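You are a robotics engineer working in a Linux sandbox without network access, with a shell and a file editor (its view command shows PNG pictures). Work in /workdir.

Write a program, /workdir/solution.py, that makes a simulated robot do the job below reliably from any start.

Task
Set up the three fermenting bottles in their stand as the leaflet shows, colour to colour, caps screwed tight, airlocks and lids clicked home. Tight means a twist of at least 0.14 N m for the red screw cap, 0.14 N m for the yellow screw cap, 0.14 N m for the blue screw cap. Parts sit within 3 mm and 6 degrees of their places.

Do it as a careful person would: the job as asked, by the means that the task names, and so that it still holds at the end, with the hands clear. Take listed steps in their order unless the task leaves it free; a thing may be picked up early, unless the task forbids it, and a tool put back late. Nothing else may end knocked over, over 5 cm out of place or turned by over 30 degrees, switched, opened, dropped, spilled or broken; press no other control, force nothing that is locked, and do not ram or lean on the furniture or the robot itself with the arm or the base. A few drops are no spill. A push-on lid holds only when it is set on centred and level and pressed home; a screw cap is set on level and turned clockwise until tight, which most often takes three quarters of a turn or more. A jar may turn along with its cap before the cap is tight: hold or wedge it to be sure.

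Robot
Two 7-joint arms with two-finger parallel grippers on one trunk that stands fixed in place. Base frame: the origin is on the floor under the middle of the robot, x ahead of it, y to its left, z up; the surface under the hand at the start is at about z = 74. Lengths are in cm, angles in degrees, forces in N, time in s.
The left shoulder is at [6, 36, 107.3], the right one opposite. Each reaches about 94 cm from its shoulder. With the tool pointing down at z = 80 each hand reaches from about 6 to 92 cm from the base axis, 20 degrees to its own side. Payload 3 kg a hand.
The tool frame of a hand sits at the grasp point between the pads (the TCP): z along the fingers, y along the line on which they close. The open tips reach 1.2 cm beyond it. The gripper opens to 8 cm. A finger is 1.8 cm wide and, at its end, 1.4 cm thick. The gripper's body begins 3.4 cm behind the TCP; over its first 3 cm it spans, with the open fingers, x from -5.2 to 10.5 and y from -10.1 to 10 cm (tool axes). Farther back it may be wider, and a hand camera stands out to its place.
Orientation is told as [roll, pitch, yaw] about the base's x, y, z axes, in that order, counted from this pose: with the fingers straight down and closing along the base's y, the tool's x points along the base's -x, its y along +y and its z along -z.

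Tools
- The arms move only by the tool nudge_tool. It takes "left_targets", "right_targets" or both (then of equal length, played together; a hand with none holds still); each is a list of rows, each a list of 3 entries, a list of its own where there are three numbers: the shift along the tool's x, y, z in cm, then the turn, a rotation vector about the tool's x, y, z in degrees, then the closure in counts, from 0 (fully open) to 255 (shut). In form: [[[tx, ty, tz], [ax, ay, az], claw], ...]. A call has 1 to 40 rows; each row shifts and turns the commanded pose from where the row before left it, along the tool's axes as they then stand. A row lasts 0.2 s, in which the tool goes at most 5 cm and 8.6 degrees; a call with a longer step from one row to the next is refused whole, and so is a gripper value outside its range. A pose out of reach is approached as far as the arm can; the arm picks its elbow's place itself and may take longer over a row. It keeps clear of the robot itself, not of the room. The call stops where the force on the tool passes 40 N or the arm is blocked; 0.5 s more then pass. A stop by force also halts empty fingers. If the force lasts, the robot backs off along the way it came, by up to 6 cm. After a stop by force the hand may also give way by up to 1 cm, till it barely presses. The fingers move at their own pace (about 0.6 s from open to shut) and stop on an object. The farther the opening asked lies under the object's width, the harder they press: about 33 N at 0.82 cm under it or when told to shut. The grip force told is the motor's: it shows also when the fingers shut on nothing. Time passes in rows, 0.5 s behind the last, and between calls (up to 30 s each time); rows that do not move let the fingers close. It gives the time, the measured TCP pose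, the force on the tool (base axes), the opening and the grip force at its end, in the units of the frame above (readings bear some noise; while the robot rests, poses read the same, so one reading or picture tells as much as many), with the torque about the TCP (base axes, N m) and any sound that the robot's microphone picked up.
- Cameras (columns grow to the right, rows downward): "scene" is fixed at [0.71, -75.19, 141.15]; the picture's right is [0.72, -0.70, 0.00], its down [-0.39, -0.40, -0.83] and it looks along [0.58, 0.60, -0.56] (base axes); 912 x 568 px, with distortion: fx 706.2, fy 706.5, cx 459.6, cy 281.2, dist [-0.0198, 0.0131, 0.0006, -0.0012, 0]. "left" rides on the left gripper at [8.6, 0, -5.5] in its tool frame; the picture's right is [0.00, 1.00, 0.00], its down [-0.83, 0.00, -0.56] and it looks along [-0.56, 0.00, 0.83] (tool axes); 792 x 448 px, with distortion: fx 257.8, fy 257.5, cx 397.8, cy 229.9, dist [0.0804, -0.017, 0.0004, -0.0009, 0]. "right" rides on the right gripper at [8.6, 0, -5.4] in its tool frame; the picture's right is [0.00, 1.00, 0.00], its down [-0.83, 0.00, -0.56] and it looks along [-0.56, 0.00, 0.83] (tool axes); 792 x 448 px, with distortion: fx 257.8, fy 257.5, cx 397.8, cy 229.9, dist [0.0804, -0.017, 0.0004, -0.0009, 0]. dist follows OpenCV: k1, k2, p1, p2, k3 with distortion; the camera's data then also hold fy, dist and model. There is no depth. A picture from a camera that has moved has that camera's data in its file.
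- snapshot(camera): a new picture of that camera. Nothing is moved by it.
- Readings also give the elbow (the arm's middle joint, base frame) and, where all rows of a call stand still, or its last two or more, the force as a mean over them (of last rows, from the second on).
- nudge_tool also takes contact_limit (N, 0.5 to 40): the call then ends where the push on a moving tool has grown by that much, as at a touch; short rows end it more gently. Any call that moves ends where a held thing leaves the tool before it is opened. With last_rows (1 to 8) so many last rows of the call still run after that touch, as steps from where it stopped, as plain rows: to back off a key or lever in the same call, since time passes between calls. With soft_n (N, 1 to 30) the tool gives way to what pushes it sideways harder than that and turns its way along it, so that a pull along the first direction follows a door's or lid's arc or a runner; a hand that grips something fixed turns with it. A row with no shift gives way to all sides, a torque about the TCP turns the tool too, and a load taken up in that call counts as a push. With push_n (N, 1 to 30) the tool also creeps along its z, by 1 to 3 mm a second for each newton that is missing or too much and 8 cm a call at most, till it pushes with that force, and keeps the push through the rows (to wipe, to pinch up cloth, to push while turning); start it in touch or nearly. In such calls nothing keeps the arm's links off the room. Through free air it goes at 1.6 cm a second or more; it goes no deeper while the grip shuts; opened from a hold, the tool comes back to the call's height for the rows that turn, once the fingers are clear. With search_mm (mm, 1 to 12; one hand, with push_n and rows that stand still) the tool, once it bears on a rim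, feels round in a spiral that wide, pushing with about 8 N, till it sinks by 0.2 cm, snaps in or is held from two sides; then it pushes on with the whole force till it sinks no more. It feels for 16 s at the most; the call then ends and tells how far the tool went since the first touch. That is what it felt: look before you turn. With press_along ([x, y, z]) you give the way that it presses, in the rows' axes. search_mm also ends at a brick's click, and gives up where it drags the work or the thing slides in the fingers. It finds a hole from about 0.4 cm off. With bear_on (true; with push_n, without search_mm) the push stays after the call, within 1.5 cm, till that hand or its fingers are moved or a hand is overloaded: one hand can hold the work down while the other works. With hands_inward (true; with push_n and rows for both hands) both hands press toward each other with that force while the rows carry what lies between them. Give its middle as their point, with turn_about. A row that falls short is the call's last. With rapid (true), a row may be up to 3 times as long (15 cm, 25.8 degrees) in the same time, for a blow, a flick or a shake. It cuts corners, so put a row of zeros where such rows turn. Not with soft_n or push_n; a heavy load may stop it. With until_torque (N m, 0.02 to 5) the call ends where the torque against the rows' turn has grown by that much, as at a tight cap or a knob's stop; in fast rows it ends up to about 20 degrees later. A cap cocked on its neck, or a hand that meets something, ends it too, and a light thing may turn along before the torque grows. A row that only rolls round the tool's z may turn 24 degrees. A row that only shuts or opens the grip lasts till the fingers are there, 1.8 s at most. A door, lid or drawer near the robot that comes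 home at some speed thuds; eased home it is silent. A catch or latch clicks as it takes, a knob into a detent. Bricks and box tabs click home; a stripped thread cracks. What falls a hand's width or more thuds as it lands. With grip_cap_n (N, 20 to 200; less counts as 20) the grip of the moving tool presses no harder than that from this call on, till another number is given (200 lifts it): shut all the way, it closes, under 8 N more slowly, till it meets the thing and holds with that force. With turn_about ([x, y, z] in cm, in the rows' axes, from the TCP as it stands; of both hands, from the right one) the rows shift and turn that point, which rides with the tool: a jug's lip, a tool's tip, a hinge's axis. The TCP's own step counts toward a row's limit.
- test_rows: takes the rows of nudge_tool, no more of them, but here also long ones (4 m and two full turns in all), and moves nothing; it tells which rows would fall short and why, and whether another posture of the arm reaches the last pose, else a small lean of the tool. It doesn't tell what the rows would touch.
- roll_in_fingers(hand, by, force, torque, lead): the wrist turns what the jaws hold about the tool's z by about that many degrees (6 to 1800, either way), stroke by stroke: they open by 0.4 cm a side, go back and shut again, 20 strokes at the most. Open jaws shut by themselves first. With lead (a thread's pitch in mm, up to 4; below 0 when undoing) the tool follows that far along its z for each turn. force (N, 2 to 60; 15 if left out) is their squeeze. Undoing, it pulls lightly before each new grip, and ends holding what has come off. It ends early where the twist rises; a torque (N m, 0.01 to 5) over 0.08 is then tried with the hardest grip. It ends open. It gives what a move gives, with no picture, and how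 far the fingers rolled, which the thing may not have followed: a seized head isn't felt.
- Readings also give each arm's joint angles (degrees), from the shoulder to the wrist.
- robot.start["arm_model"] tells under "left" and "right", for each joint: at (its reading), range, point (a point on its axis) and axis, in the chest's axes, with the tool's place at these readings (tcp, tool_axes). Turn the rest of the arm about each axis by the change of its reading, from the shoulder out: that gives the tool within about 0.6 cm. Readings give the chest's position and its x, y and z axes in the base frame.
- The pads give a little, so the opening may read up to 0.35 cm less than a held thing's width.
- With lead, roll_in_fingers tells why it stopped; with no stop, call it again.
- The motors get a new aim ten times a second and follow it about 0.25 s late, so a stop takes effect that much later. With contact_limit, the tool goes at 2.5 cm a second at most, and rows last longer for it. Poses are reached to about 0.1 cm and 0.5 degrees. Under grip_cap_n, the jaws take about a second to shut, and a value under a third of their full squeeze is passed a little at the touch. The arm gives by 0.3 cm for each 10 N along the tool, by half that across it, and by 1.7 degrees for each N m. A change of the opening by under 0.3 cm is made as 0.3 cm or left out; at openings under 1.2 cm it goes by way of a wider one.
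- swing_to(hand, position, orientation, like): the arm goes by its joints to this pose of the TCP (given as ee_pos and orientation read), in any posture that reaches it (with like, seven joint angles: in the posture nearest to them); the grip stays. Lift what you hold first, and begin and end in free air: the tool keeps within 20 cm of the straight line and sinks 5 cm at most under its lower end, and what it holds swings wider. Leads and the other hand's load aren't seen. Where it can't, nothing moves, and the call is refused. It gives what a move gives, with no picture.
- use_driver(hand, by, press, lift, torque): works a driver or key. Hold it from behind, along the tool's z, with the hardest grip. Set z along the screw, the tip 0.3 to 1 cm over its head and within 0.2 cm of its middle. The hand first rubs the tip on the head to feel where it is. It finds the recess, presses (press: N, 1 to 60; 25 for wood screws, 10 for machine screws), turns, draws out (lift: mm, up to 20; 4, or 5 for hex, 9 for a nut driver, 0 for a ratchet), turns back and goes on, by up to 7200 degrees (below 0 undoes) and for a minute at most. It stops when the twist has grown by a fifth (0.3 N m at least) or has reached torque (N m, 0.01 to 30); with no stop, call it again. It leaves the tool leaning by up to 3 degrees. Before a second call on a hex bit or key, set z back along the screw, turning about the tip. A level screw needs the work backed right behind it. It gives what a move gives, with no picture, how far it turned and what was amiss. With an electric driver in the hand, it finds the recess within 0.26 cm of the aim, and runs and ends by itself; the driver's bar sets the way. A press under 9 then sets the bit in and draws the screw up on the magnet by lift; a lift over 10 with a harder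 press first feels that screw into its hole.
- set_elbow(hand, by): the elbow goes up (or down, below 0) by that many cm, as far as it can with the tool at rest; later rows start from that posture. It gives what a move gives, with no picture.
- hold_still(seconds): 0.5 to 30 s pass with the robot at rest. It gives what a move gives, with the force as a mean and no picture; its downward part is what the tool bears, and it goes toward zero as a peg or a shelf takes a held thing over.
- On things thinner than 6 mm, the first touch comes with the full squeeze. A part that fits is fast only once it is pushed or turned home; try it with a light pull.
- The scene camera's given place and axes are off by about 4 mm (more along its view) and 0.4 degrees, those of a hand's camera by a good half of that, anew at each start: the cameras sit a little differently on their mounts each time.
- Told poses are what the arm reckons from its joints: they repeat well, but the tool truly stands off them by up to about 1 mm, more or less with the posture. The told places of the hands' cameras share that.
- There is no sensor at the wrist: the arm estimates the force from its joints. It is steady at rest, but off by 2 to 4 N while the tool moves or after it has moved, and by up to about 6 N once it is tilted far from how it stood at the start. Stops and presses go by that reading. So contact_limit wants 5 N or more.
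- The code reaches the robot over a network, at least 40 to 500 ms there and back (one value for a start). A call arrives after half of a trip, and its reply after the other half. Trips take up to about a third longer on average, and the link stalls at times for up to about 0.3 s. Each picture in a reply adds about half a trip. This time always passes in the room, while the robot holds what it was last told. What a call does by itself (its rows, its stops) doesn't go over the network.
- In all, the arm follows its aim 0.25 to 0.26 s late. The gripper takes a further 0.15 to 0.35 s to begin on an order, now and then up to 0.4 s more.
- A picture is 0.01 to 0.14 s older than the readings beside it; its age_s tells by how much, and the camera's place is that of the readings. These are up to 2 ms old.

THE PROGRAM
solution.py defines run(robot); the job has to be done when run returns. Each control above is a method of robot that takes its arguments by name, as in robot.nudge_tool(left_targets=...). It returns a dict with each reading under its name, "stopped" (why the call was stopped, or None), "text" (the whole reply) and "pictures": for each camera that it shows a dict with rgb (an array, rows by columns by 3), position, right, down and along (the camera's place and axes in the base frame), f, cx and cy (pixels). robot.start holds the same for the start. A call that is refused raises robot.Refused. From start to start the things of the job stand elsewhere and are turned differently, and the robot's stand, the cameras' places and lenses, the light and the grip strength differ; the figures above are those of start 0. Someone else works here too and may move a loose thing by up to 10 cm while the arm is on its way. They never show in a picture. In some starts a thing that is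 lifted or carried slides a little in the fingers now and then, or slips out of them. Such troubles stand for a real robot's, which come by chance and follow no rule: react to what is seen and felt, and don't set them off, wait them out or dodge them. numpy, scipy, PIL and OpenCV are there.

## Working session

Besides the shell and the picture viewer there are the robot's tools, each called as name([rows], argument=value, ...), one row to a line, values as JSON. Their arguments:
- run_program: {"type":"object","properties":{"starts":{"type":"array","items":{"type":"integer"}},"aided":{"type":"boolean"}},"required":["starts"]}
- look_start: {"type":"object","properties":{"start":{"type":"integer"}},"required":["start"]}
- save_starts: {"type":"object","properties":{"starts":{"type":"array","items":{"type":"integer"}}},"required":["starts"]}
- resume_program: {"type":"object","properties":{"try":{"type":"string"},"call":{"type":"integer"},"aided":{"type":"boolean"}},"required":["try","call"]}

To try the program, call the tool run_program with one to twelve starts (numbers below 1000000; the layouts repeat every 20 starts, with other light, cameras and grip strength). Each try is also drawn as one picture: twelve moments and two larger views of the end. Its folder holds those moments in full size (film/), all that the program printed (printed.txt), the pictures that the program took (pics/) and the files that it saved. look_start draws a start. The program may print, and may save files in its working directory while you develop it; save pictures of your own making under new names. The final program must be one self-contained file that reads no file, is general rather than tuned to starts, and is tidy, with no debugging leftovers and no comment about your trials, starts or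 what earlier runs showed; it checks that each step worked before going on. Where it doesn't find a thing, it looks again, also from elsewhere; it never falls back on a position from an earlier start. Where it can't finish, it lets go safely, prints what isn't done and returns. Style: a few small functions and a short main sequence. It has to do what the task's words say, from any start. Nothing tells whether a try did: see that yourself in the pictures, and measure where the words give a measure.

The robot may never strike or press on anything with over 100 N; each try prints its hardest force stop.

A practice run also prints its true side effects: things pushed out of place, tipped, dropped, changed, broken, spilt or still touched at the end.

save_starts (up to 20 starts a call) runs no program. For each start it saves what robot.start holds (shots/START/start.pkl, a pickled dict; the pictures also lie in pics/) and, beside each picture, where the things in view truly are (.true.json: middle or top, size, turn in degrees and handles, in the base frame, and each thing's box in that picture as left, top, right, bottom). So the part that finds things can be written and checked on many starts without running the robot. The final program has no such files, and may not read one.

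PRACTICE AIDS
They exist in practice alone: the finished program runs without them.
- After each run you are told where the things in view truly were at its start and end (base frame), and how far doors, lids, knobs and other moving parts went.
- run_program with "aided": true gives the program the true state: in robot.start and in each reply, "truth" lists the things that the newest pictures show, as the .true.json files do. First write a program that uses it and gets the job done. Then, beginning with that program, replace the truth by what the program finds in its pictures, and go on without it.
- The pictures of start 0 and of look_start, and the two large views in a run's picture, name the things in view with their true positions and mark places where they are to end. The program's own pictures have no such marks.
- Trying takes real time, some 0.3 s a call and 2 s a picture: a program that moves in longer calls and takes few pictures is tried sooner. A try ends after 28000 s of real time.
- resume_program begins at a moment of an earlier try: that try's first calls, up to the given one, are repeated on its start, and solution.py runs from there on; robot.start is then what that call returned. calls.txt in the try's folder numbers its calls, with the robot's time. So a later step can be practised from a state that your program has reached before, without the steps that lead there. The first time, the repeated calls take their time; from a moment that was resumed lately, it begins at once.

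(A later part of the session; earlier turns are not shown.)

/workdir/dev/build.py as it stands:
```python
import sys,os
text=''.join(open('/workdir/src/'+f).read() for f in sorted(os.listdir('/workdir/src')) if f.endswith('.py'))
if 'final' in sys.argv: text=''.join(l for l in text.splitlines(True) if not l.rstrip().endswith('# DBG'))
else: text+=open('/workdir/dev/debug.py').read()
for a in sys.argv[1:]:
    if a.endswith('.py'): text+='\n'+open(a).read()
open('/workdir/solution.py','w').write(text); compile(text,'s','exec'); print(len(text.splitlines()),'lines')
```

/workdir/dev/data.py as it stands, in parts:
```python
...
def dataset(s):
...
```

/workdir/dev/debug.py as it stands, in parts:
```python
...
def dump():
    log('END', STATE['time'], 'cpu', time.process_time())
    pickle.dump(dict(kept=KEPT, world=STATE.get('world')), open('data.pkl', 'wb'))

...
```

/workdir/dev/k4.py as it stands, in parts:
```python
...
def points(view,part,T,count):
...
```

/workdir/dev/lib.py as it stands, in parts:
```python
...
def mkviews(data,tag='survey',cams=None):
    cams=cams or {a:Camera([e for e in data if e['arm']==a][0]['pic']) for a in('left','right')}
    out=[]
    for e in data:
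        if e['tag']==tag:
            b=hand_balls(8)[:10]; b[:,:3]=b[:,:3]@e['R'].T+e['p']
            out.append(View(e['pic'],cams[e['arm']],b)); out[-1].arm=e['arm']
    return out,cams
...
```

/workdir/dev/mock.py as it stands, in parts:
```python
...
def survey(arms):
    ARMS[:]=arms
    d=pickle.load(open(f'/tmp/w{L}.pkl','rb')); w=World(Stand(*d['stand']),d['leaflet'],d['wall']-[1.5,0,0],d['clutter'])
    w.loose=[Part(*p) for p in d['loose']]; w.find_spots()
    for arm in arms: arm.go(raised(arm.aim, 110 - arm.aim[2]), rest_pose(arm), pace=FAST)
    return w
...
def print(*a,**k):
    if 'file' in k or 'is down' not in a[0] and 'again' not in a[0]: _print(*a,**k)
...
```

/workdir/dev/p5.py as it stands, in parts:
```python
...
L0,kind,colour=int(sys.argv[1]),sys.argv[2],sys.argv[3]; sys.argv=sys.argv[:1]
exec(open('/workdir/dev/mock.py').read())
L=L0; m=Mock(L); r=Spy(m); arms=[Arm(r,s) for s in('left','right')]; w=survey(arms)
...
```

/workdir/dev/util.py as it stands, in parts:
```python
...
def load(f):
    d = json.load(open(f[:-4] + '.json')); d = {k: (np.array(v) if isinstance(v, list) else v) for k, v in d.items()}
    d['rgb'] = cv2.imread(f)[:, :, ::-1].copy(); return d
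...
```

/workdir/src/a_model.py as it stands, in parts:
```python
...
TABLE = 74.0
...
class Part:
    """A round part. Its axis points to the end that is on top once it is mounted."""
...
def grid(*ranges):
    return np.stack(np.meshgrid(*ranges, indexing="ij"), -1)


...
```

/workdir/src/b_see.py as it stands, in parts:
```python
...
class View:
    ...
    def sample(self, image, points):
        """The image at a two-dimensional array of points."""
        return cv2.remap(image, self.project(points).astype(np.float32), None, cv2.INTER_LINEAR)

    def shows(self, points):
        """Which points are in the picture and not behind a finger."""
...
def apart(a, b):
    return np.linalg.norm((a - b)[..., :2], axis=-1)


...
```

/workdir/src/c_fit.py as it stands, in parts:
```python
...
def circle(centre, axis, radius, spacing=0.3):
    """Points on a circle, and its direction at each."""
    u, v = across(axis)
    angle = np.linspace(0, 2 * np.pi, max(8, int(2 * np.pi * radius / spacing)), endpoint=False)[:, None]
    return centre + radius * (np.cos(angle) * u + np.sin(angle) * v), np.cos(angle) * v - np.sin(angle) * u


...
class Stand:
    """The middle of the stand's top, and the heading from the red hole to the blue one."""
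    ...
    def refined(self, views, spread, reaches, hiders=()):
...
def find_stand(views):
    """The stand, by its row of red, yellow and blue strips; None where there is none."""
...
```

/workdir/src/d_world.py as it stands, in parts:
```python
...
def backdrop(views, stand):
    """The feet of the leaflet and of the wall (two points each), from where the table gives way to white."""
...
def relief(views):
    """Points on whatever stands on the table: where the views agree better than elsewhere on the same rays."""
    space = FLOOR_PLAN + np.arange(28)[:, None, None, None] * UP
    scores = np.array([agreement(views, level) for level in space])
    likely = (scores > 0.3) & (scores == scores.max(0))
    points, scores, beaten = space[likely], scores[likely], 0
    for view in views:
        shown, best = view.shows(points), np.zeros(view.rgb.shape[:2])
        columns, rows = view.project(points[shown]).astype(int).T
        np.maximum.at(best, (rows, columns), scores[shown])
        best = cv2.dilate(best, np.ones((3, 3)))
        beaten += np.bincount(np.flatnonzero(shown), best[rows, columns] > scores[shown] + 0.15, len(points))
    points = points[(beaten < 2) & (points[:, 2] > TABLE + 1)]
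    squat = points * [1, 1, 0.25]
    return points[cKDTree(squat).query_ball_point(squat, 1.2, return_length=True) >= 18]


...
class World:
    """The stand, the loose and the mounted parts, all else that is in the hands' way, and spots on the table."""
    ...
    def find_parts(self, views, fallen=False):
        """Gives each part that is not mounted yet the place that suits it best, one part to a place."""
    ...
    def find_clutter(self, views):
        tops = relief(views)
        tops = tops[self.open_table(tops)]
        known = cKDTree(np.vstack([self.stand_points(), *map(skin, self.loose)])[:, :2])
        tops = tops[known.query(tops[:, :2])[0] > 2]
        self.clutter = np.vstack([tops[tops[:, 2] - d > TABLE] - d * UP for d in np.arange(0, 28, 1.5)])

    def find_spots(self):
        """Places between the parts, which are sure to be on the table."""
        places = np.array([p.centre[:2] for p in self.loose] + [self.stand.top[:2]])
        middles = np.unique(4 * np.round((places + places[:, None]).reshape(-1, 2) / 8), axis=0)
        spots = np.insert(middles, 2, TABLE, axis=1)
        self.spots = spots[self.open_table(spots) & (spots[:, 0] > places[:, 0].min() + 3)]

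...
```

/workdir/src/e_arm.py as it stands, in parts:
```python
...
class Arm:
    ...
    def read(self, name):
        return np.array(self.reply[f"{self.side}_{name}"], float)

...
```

View /tmp/a.png

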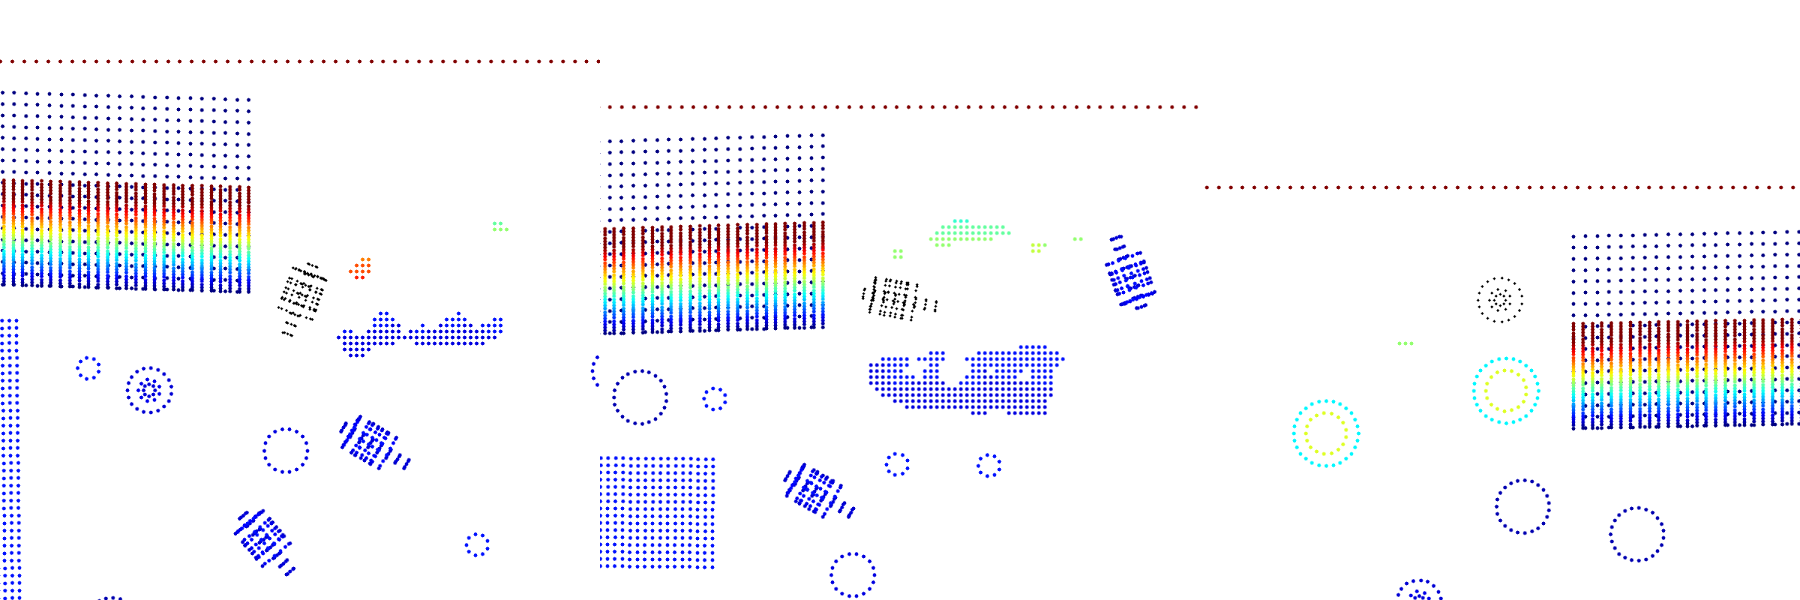

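```bash
cd /workdir && python - <<'E'
import cv2,numpy as np,json,glob
ims=[]
for l in (2,17,13):
    a=cv2.imread(f'shots/{l}/pics/000_scene.png'); b=cv2.imread(f'shots/{l}/pics/000_right.png' if l!=13 else f'shots/{l}/pics/000_left.png')
    b=cv2.resize(b,None,fx=568/448,fy=568/448); ims.append(np.hstack([a,b]))
cv2.imwrite('/tmp/a.png',np.vstack(ims))
for l in (2,17,13):
    T=json.load(open(f'shots/{l}/pics/000_scene.true.json'))
    T=T if isinstance(T,list) else T.get('things',T)
    print(l,[(t['name'],t.get('centre',t.get('top')),t.get('size')) for t in T if not any(k in t['name'] for k in('bottle','ring','cap','airlock','lid'))])
E
cat dev/data.py
```

```text
2 []
17 []
13 []
import sys,glob,pickle,numpy as np,cv2,json
sys.path.insert(0,'/workdir/dev')
from util import *
np.set_printoptions(precision=2, suppress=True, linewidth=200)
def rundir(s): return glob.glob(f'/workdir/runs/01[34]_start{s}')[0]
def dataset(s):
    d=rundir(s); data=pickle.load(open(d+'/data.pkl','rb'))
    fs=[f for f in sorted(glob.glob(d+'/pics/*.png'),key=lambda f:int(f.split('/')[-1].split('_')[0])) if '/000_' not in f]
    assert len(fs)==len(data)
    truth=[]
    for f,e in zip(fs,data):
        e['pic']={k:(np.array(v) if isinstance(v,(list,tuple)) else v) for k,v in e['pic'].items()}
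        e['pic']['rgb']=cv2.imread(f)[:,:,::-1].copy()
        for t in e['truth']:
            if not any(u['name']==t['name'] and np.linalg.norm(np.subtract(u['centre'],t['centre']))<1 for u in truth): truth.append(t)
    return data,truth
if __name__=='__main__':
    for s in range(20,40):
        data,truth=dataset(s)
        names=[t['name'] for t in truth]
        print(s,len(truth),[n for n in ('blue screw cap','blue airlock','blue vented lid') if n not in names], [n for n in names if not any(k in n for k in('bottle','ring','cap','airlock','lid'))])
    print(data[0]['pic'].keys(), truth[0])
```

View /tmp/a.png

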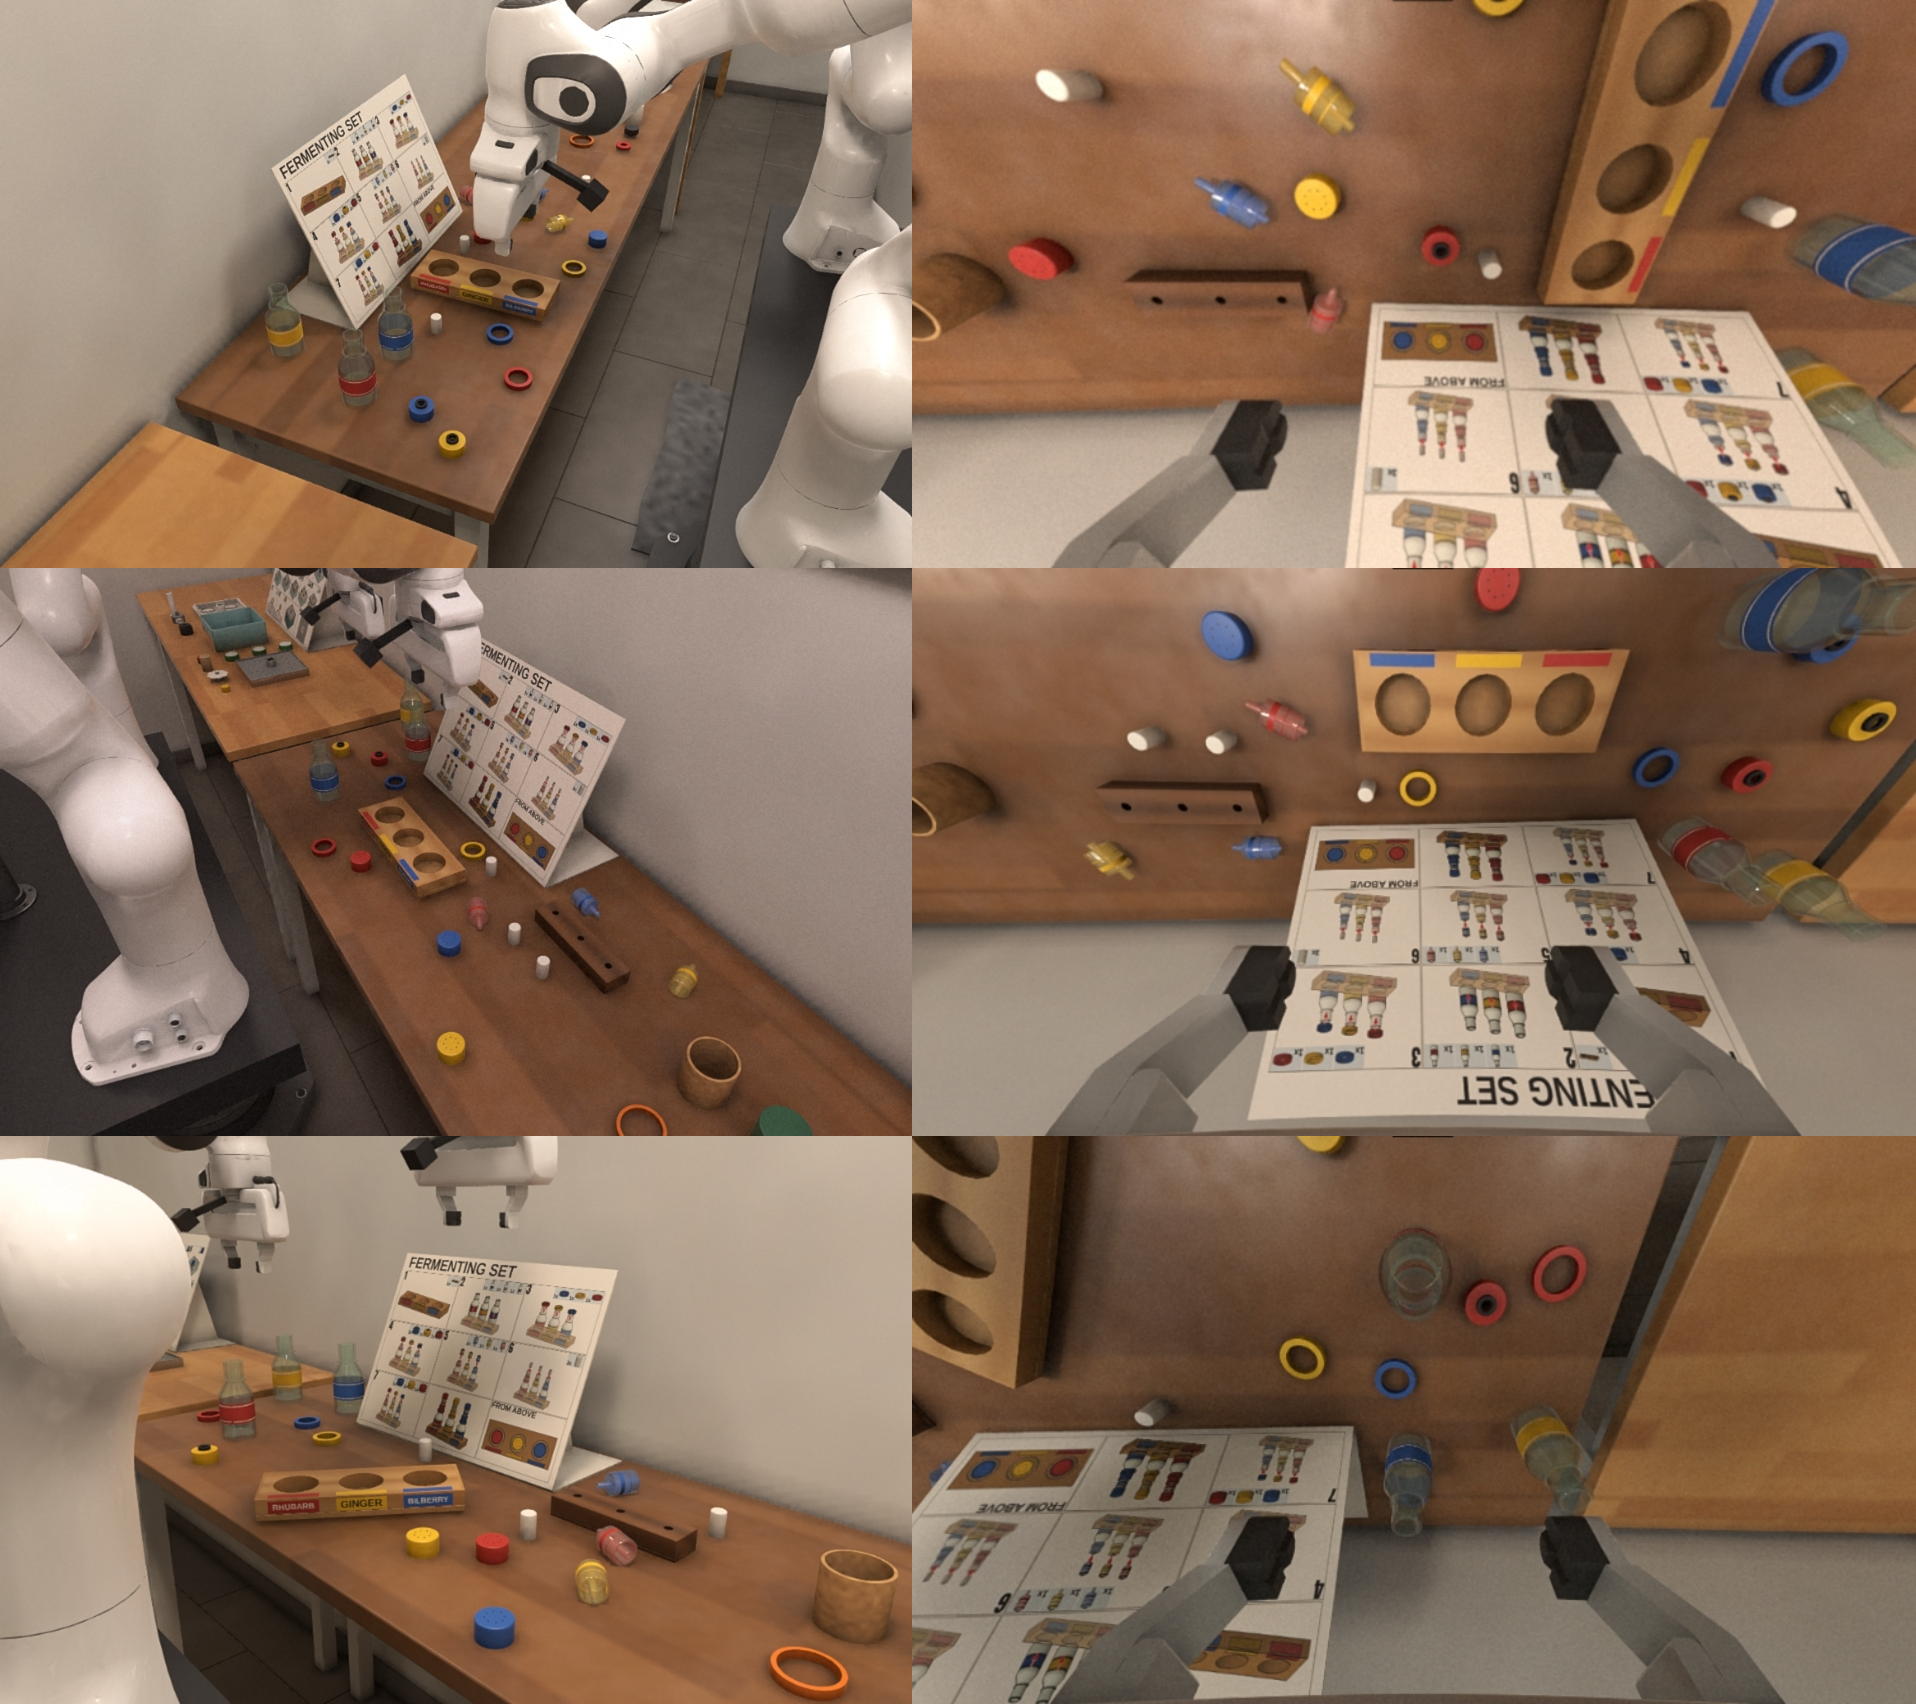

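```bash
cd /workdir/dev && export OMP_NUM_THREADS=1; cat t8.py; cat > t9.py <<'E'
from lib import *
def ortho(views):
    P=grid(np.arange(100,25,-0.25),np.arange(55,-100,-0.25),[75.0])[:,:,0]
    best=np.full(P.shape[:2],1e9); out=np.zeros(P.shape,np.float32)
    for v in views:
        d=np.where(v.shows(P),apart(P,v.eye),1e9); m=d<best; out[m]=v.sample(v.rgb,P)[m]; best[m]=d[m]
    return (np.clip(out*1.5,0,1)*255).astype(np.uint8)[:,:,::-1].copy()
for s in map(int,sys.argv[1:]):
    data,truth=dataset(s); views,cams=mkviews(data); cal,_=mkviews(data,'cal',cams)
    st=find_stand(views); seen=[st.refined([v for v in cal if v.arm==a],[1,1,.05,1e-3,1e-3,3]+[.2]*6,(14,12,10,8,6,4,3,2,2)) for a in cams]
    st=Stand(np.append(np.mean([q.top[:2] for q in seen],0),77),seen[0].yaw)
    for a,q in zip(cams,seen): cams[a].offset=st.top-q.top
    w=World(st,*backdrop(views,st)); w.find_parts(views); w.find_clutter(views)
    d=dict(stand=(st.top,st.yaw),leaflet=w.leaflet,wall=w.wall,clutter=w.clutter,loose=[(p.kind,p.colour,p.centre,p.axis) for p in w.loose],ortho=ortho(views),tops=relief(views),cams={a:(c.fix,c.offset) for a,c in cams.items()})
    pickle.dump(d,open(f'/tmp/v{s%20}.pkl','wb')); print(s,len(w.loose),flush=True)
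E
(python t9.py 20 21 22 23 24 25 26 27 28 29 > /tmp/m1.txt 2>&1 &) ; python t9.py 30 31 32 33 34 35 36 37 38 39 > /tmp/m2.txt 2>&1; sleep 10; cat /tmp/m1.txt /tmp/m2.txt | tr '\n' ';'
```

```text
from lib import *
for s in map(int,sys.argv[1:]):
    w,views,truth,first,st,cams=world_of(s); t=truth[0]
    w.find_parts(views); w.find_clutter(views)
    bad=[]
    for p in w.loose:
        T=[t for t in truth if t['name']==('airlock bell' if p.kind=='bell' else f'{p.colour} {NAMES[p.kind]}')]
        if T and min(apart(p.centre,np.array(t['centre'])) for t in T)>.5: bad.append((str(p),p.centre,round(p.score,2)))
    print(s,first.top-t['centre'],round((first.yaw-t['yaw']+180)%360-180,1),round(first.score,2),st,w.stand.top-t['centre'],'leaf',w.leaflet[:,:2].ravel(),'wall',round(w.wall[:,0].mean()-w.leaflet[:,0].mean(),1),len(w.loose),round(min(p.score for p in w.loose),2),len(bad))
    pickle.dump(dict(stand=(w.stand.top,w.stand.yaw),leaflet=w.leaflet,wall=w.wall,clutter=w.clutter,loose=[(p.kind,p.colour,p.centre,p.axis) for p in w.loose]),open(f'/tmp/w{s%20}.pkl','wb'))
20 18;21 18;22 18;23 18;24 18;25 18;26 18;27 18;28 18;29 18;30 18;31 18;32 18;33 18;34 18;35 18;36 18;37 18;38 18;39 18;
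```

```bash
cd /workdir/dev && export OMP_NUM_THREADS=1; cat > t10.py <<'E'
from lib import *
ims=[]
for l in range(20):
    d=pickle.load(open(f'/tmp/v{l}.pkl','rb')); im=d['ortho'].copy(); c=d['clutter']
    for q in c[np.argsort(c[:,2])]:
        cv2.circle(im,(int((55-q[1])*4),int((100-q[0])*4)),1,tuple(map(int,cv2.applyColorMap(np.uint8([[min(255,(q[2]-74)*12)]]),cv2.COLORMAP_JET)[0,0])),-1)
    cv2.putText(im,str(l),(5,25),0,0.9,(0,0,255),2); ims.append(im[20:280])
ims.append(ims[0]*0)
cv2.imwrite('/tmp/a.png',np.vstack([np.hstack(ims[i:i+3]) for i in range(0,21,3)]))
E
python t10.py
```

```text
(no output)
```

View /tmp/a.png

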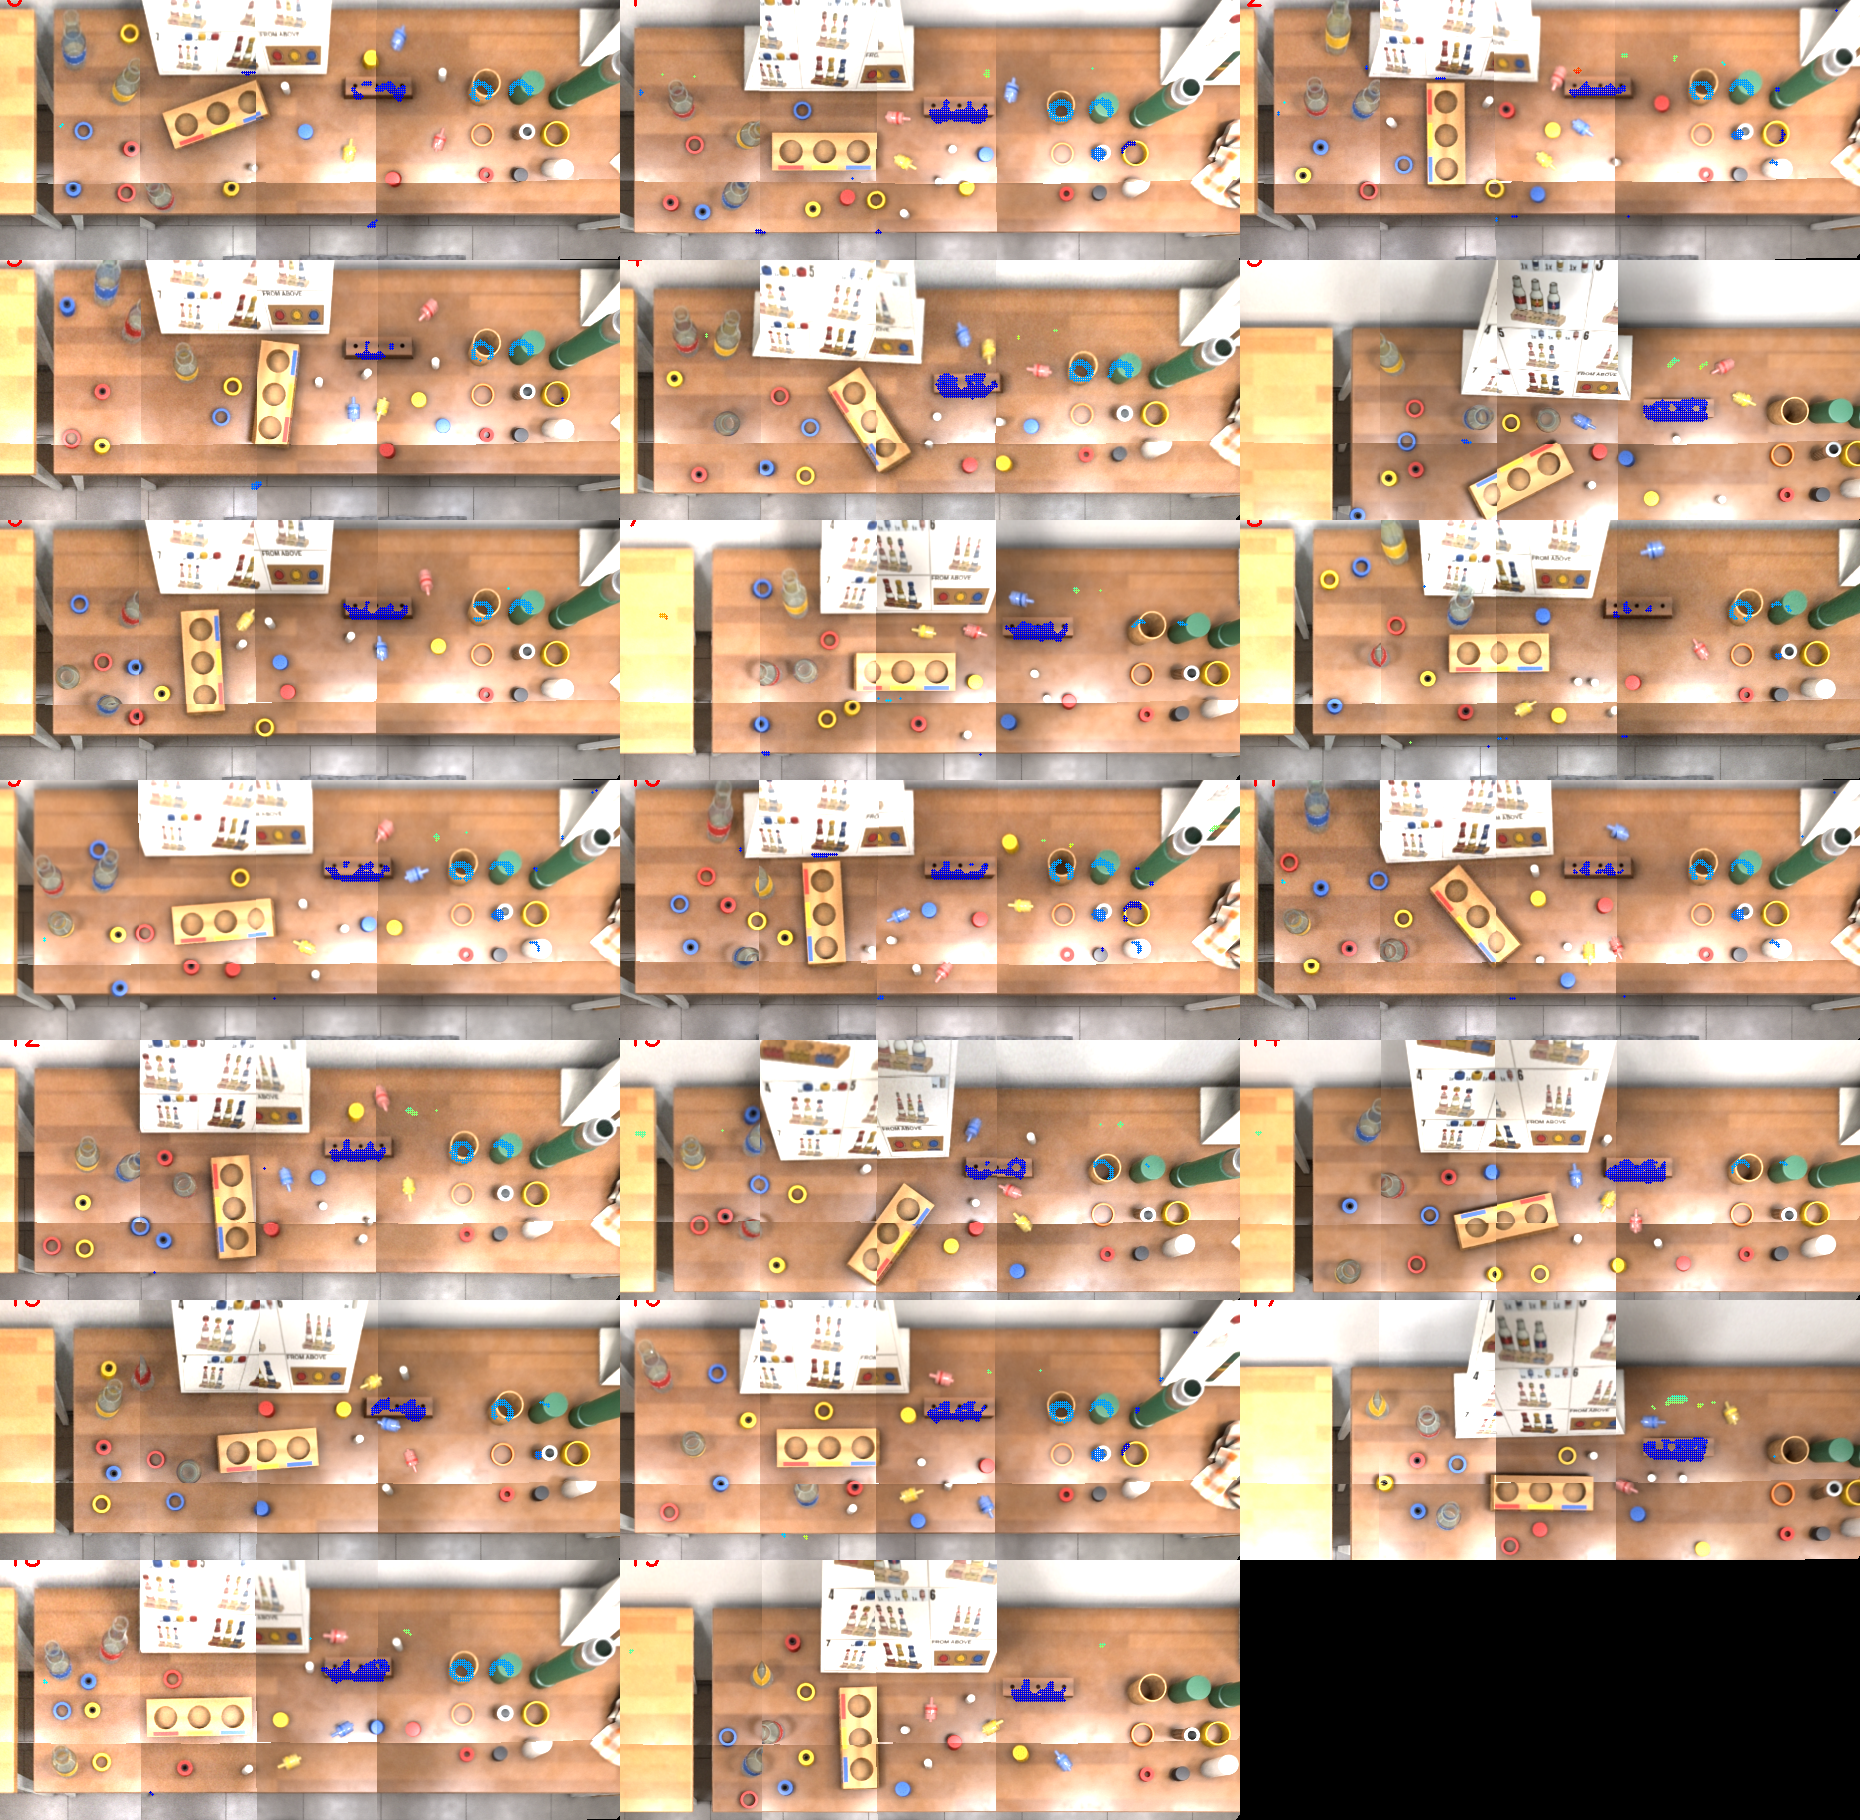

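```bash
cd /workdir && export OMP_NUM_THREADS=1; python - <<'E'
s=open('src/d_world.py').read()
s=s.replace('''    points = points[(beaten < 2) & (points[:, 2] > TABLE + 1)]
''','''    points = points[(beaten < 2) & (points[:, 2] > TABLE + 1) & (points[:, 2] < TABLE + 9)]  # higher ones are false matches
''')
s=s.replace("for d in np.arange(0, 28, 1.5)])","for d in np.arange(0, 9, 1.5)])")
open('src/d_world.py','w').write(s)
s=open('dev/mock.py').read()
s=s.replace("d=pickle.load(open(f'/tmp/w{L}.pkl','rb')); w=World(Stand(*d['stand']),d['leaflet'],d['wall']-[1.5,0,0],d['clutter'])\n    w.loose=[Part(*p) for p in d['loose']]; w.find_spots()",
"d=pickle.load(open(f'/tmp/v{L}.pkl','rb')); w=World(Stand(*d['stand']),d['leaflet'],d['wall'])\n    w.loose=[Part(*p) for p in d['loose']]; w.find_spots()\n    global relief\n    relief=lambda v:d['tops'][d['tops'][:,2]<83]\n    w.find_clutter(None)")
open('dev/mock.py','w').write(s)
E
(python dev/mock.py 0 1 2 3 4 5 6 7 8 9 > /tmp/m1.txt 2>&1 &) ; python dev/mock.py 10 11 12 13 14 15 16 17 18 19 > /tmp/m2.txt 2>&1; sleep 20; cat /tmp/m1.txt /tmp/m2.txt
```

```text
0 time 933 calls 413 tests 103 pics 61 cpu 20 SHIFT yellow ring [87. 23.] p-26 4.0;
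1 time 984 calls 430 tests 109 pics 62 cpu 29 blue ring [68. 10.] p20 3.5; SHIFT red airlock [ 65. -15.] p12 0.5; SHIFT blue airlock [ 72. -43.] p12 0.4;
2 time 958 calls 420 tests 108 pics 61 cpu 28 SHIFT red airlock [ 75. -24.] p-12 1.9;
3 time 927 calls 414 tests 103 pics 61 cpu 25 SHIFT red airlock [ 82. -52.] p12 0.4;
4 time 989 calls 432 tests 109 pics 62 cpu 28 SHIFT red airlock [ 67. -50.] p20 0.4; SHIFT blue airlock [ 76. -30.] p0 0.3;
5 time 944 calls 417 tests 105 pics 61 cpu 24 SHIFT blue airlock [ 54. -31.] p20 1.1;
6 time 854 calls 398 tests 97 pics 60 cpu 22 red airlock [ 79. -52.] p12 2.96;
7 time 1004 calls 439 tests 110 pics 63 cpu 33 SHIFT yellow airlock [ 67. -21.] p0 0.3; SHIFT red airlock [ 67. -34.] p0 0.3; SHIFT blue airlock [ 75. -45.] p-12 1.1;
8 time 937 calls 412 tests 103 pics 61 cpu 22 SHIFT blue airlock [ 87. -48.] p-20 0.7;
10 time 861 calls 396 tests 97 pics 60 cpu 21 
11 time 915 calls 411 tests 101 pics 61 cpu 22 SHIFT yellow airlock [ 52. -32.] p0 0.2;
12 time 912 calls 413 tests 103 pics 61 cpu 22 SHIFT red airlock [ 80. -41.] p0 0.5;
13 time 1017 calls 434 tests 111 pics 62 cpu 28 blue cap [76. 22.] p-26 3.22; SHIFT red airlock [ 58. -43.] p-12 1.2; SHIFT blue airlock [ 72. -33.] p-12 0.5;
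14 time 924 calls 404 tests 101 pics 60 cpu 21 blue airlock [ 61. -29.] p20 2.83;
15 time 1003 calls 431 tests 110 pics 62 cpu 24 SHIFT red lid [ 68. -12.] p0 0.7; yellow airlock [ 74. -38.] p28 2.99; SHIFT blue airlock [ 64. -42.] p-12 1.5;
16 time 950 calls 418 tests 106 pics 61 cpu 26 SHIFT yellow ring [67.  4.] p0 0.5;
17 time 998 calls 433 tests 110 pics 62 cpu 25 SHIFT yellow ring [ 56. -27.] p0 1.3; SHIFT blue airlock [ 64. -48.] p-12 3.0;
18 time 864 calls 396 tests 97 pics 60 cpu 20 
19 time 931 calls 407 tests 103 pics 60 cpu 21 
```

```bash
cd /workdir && tail -1 /tmp/m1.txt; python dev/build.py
```

```text
9 time 949 calls 417 tests 105 pics 61 cpu 23 yellow ring [71. -5.] p20 3.01; SHIFT red airlock [ 82. -41.] p12 0.4;
1266 lines
```

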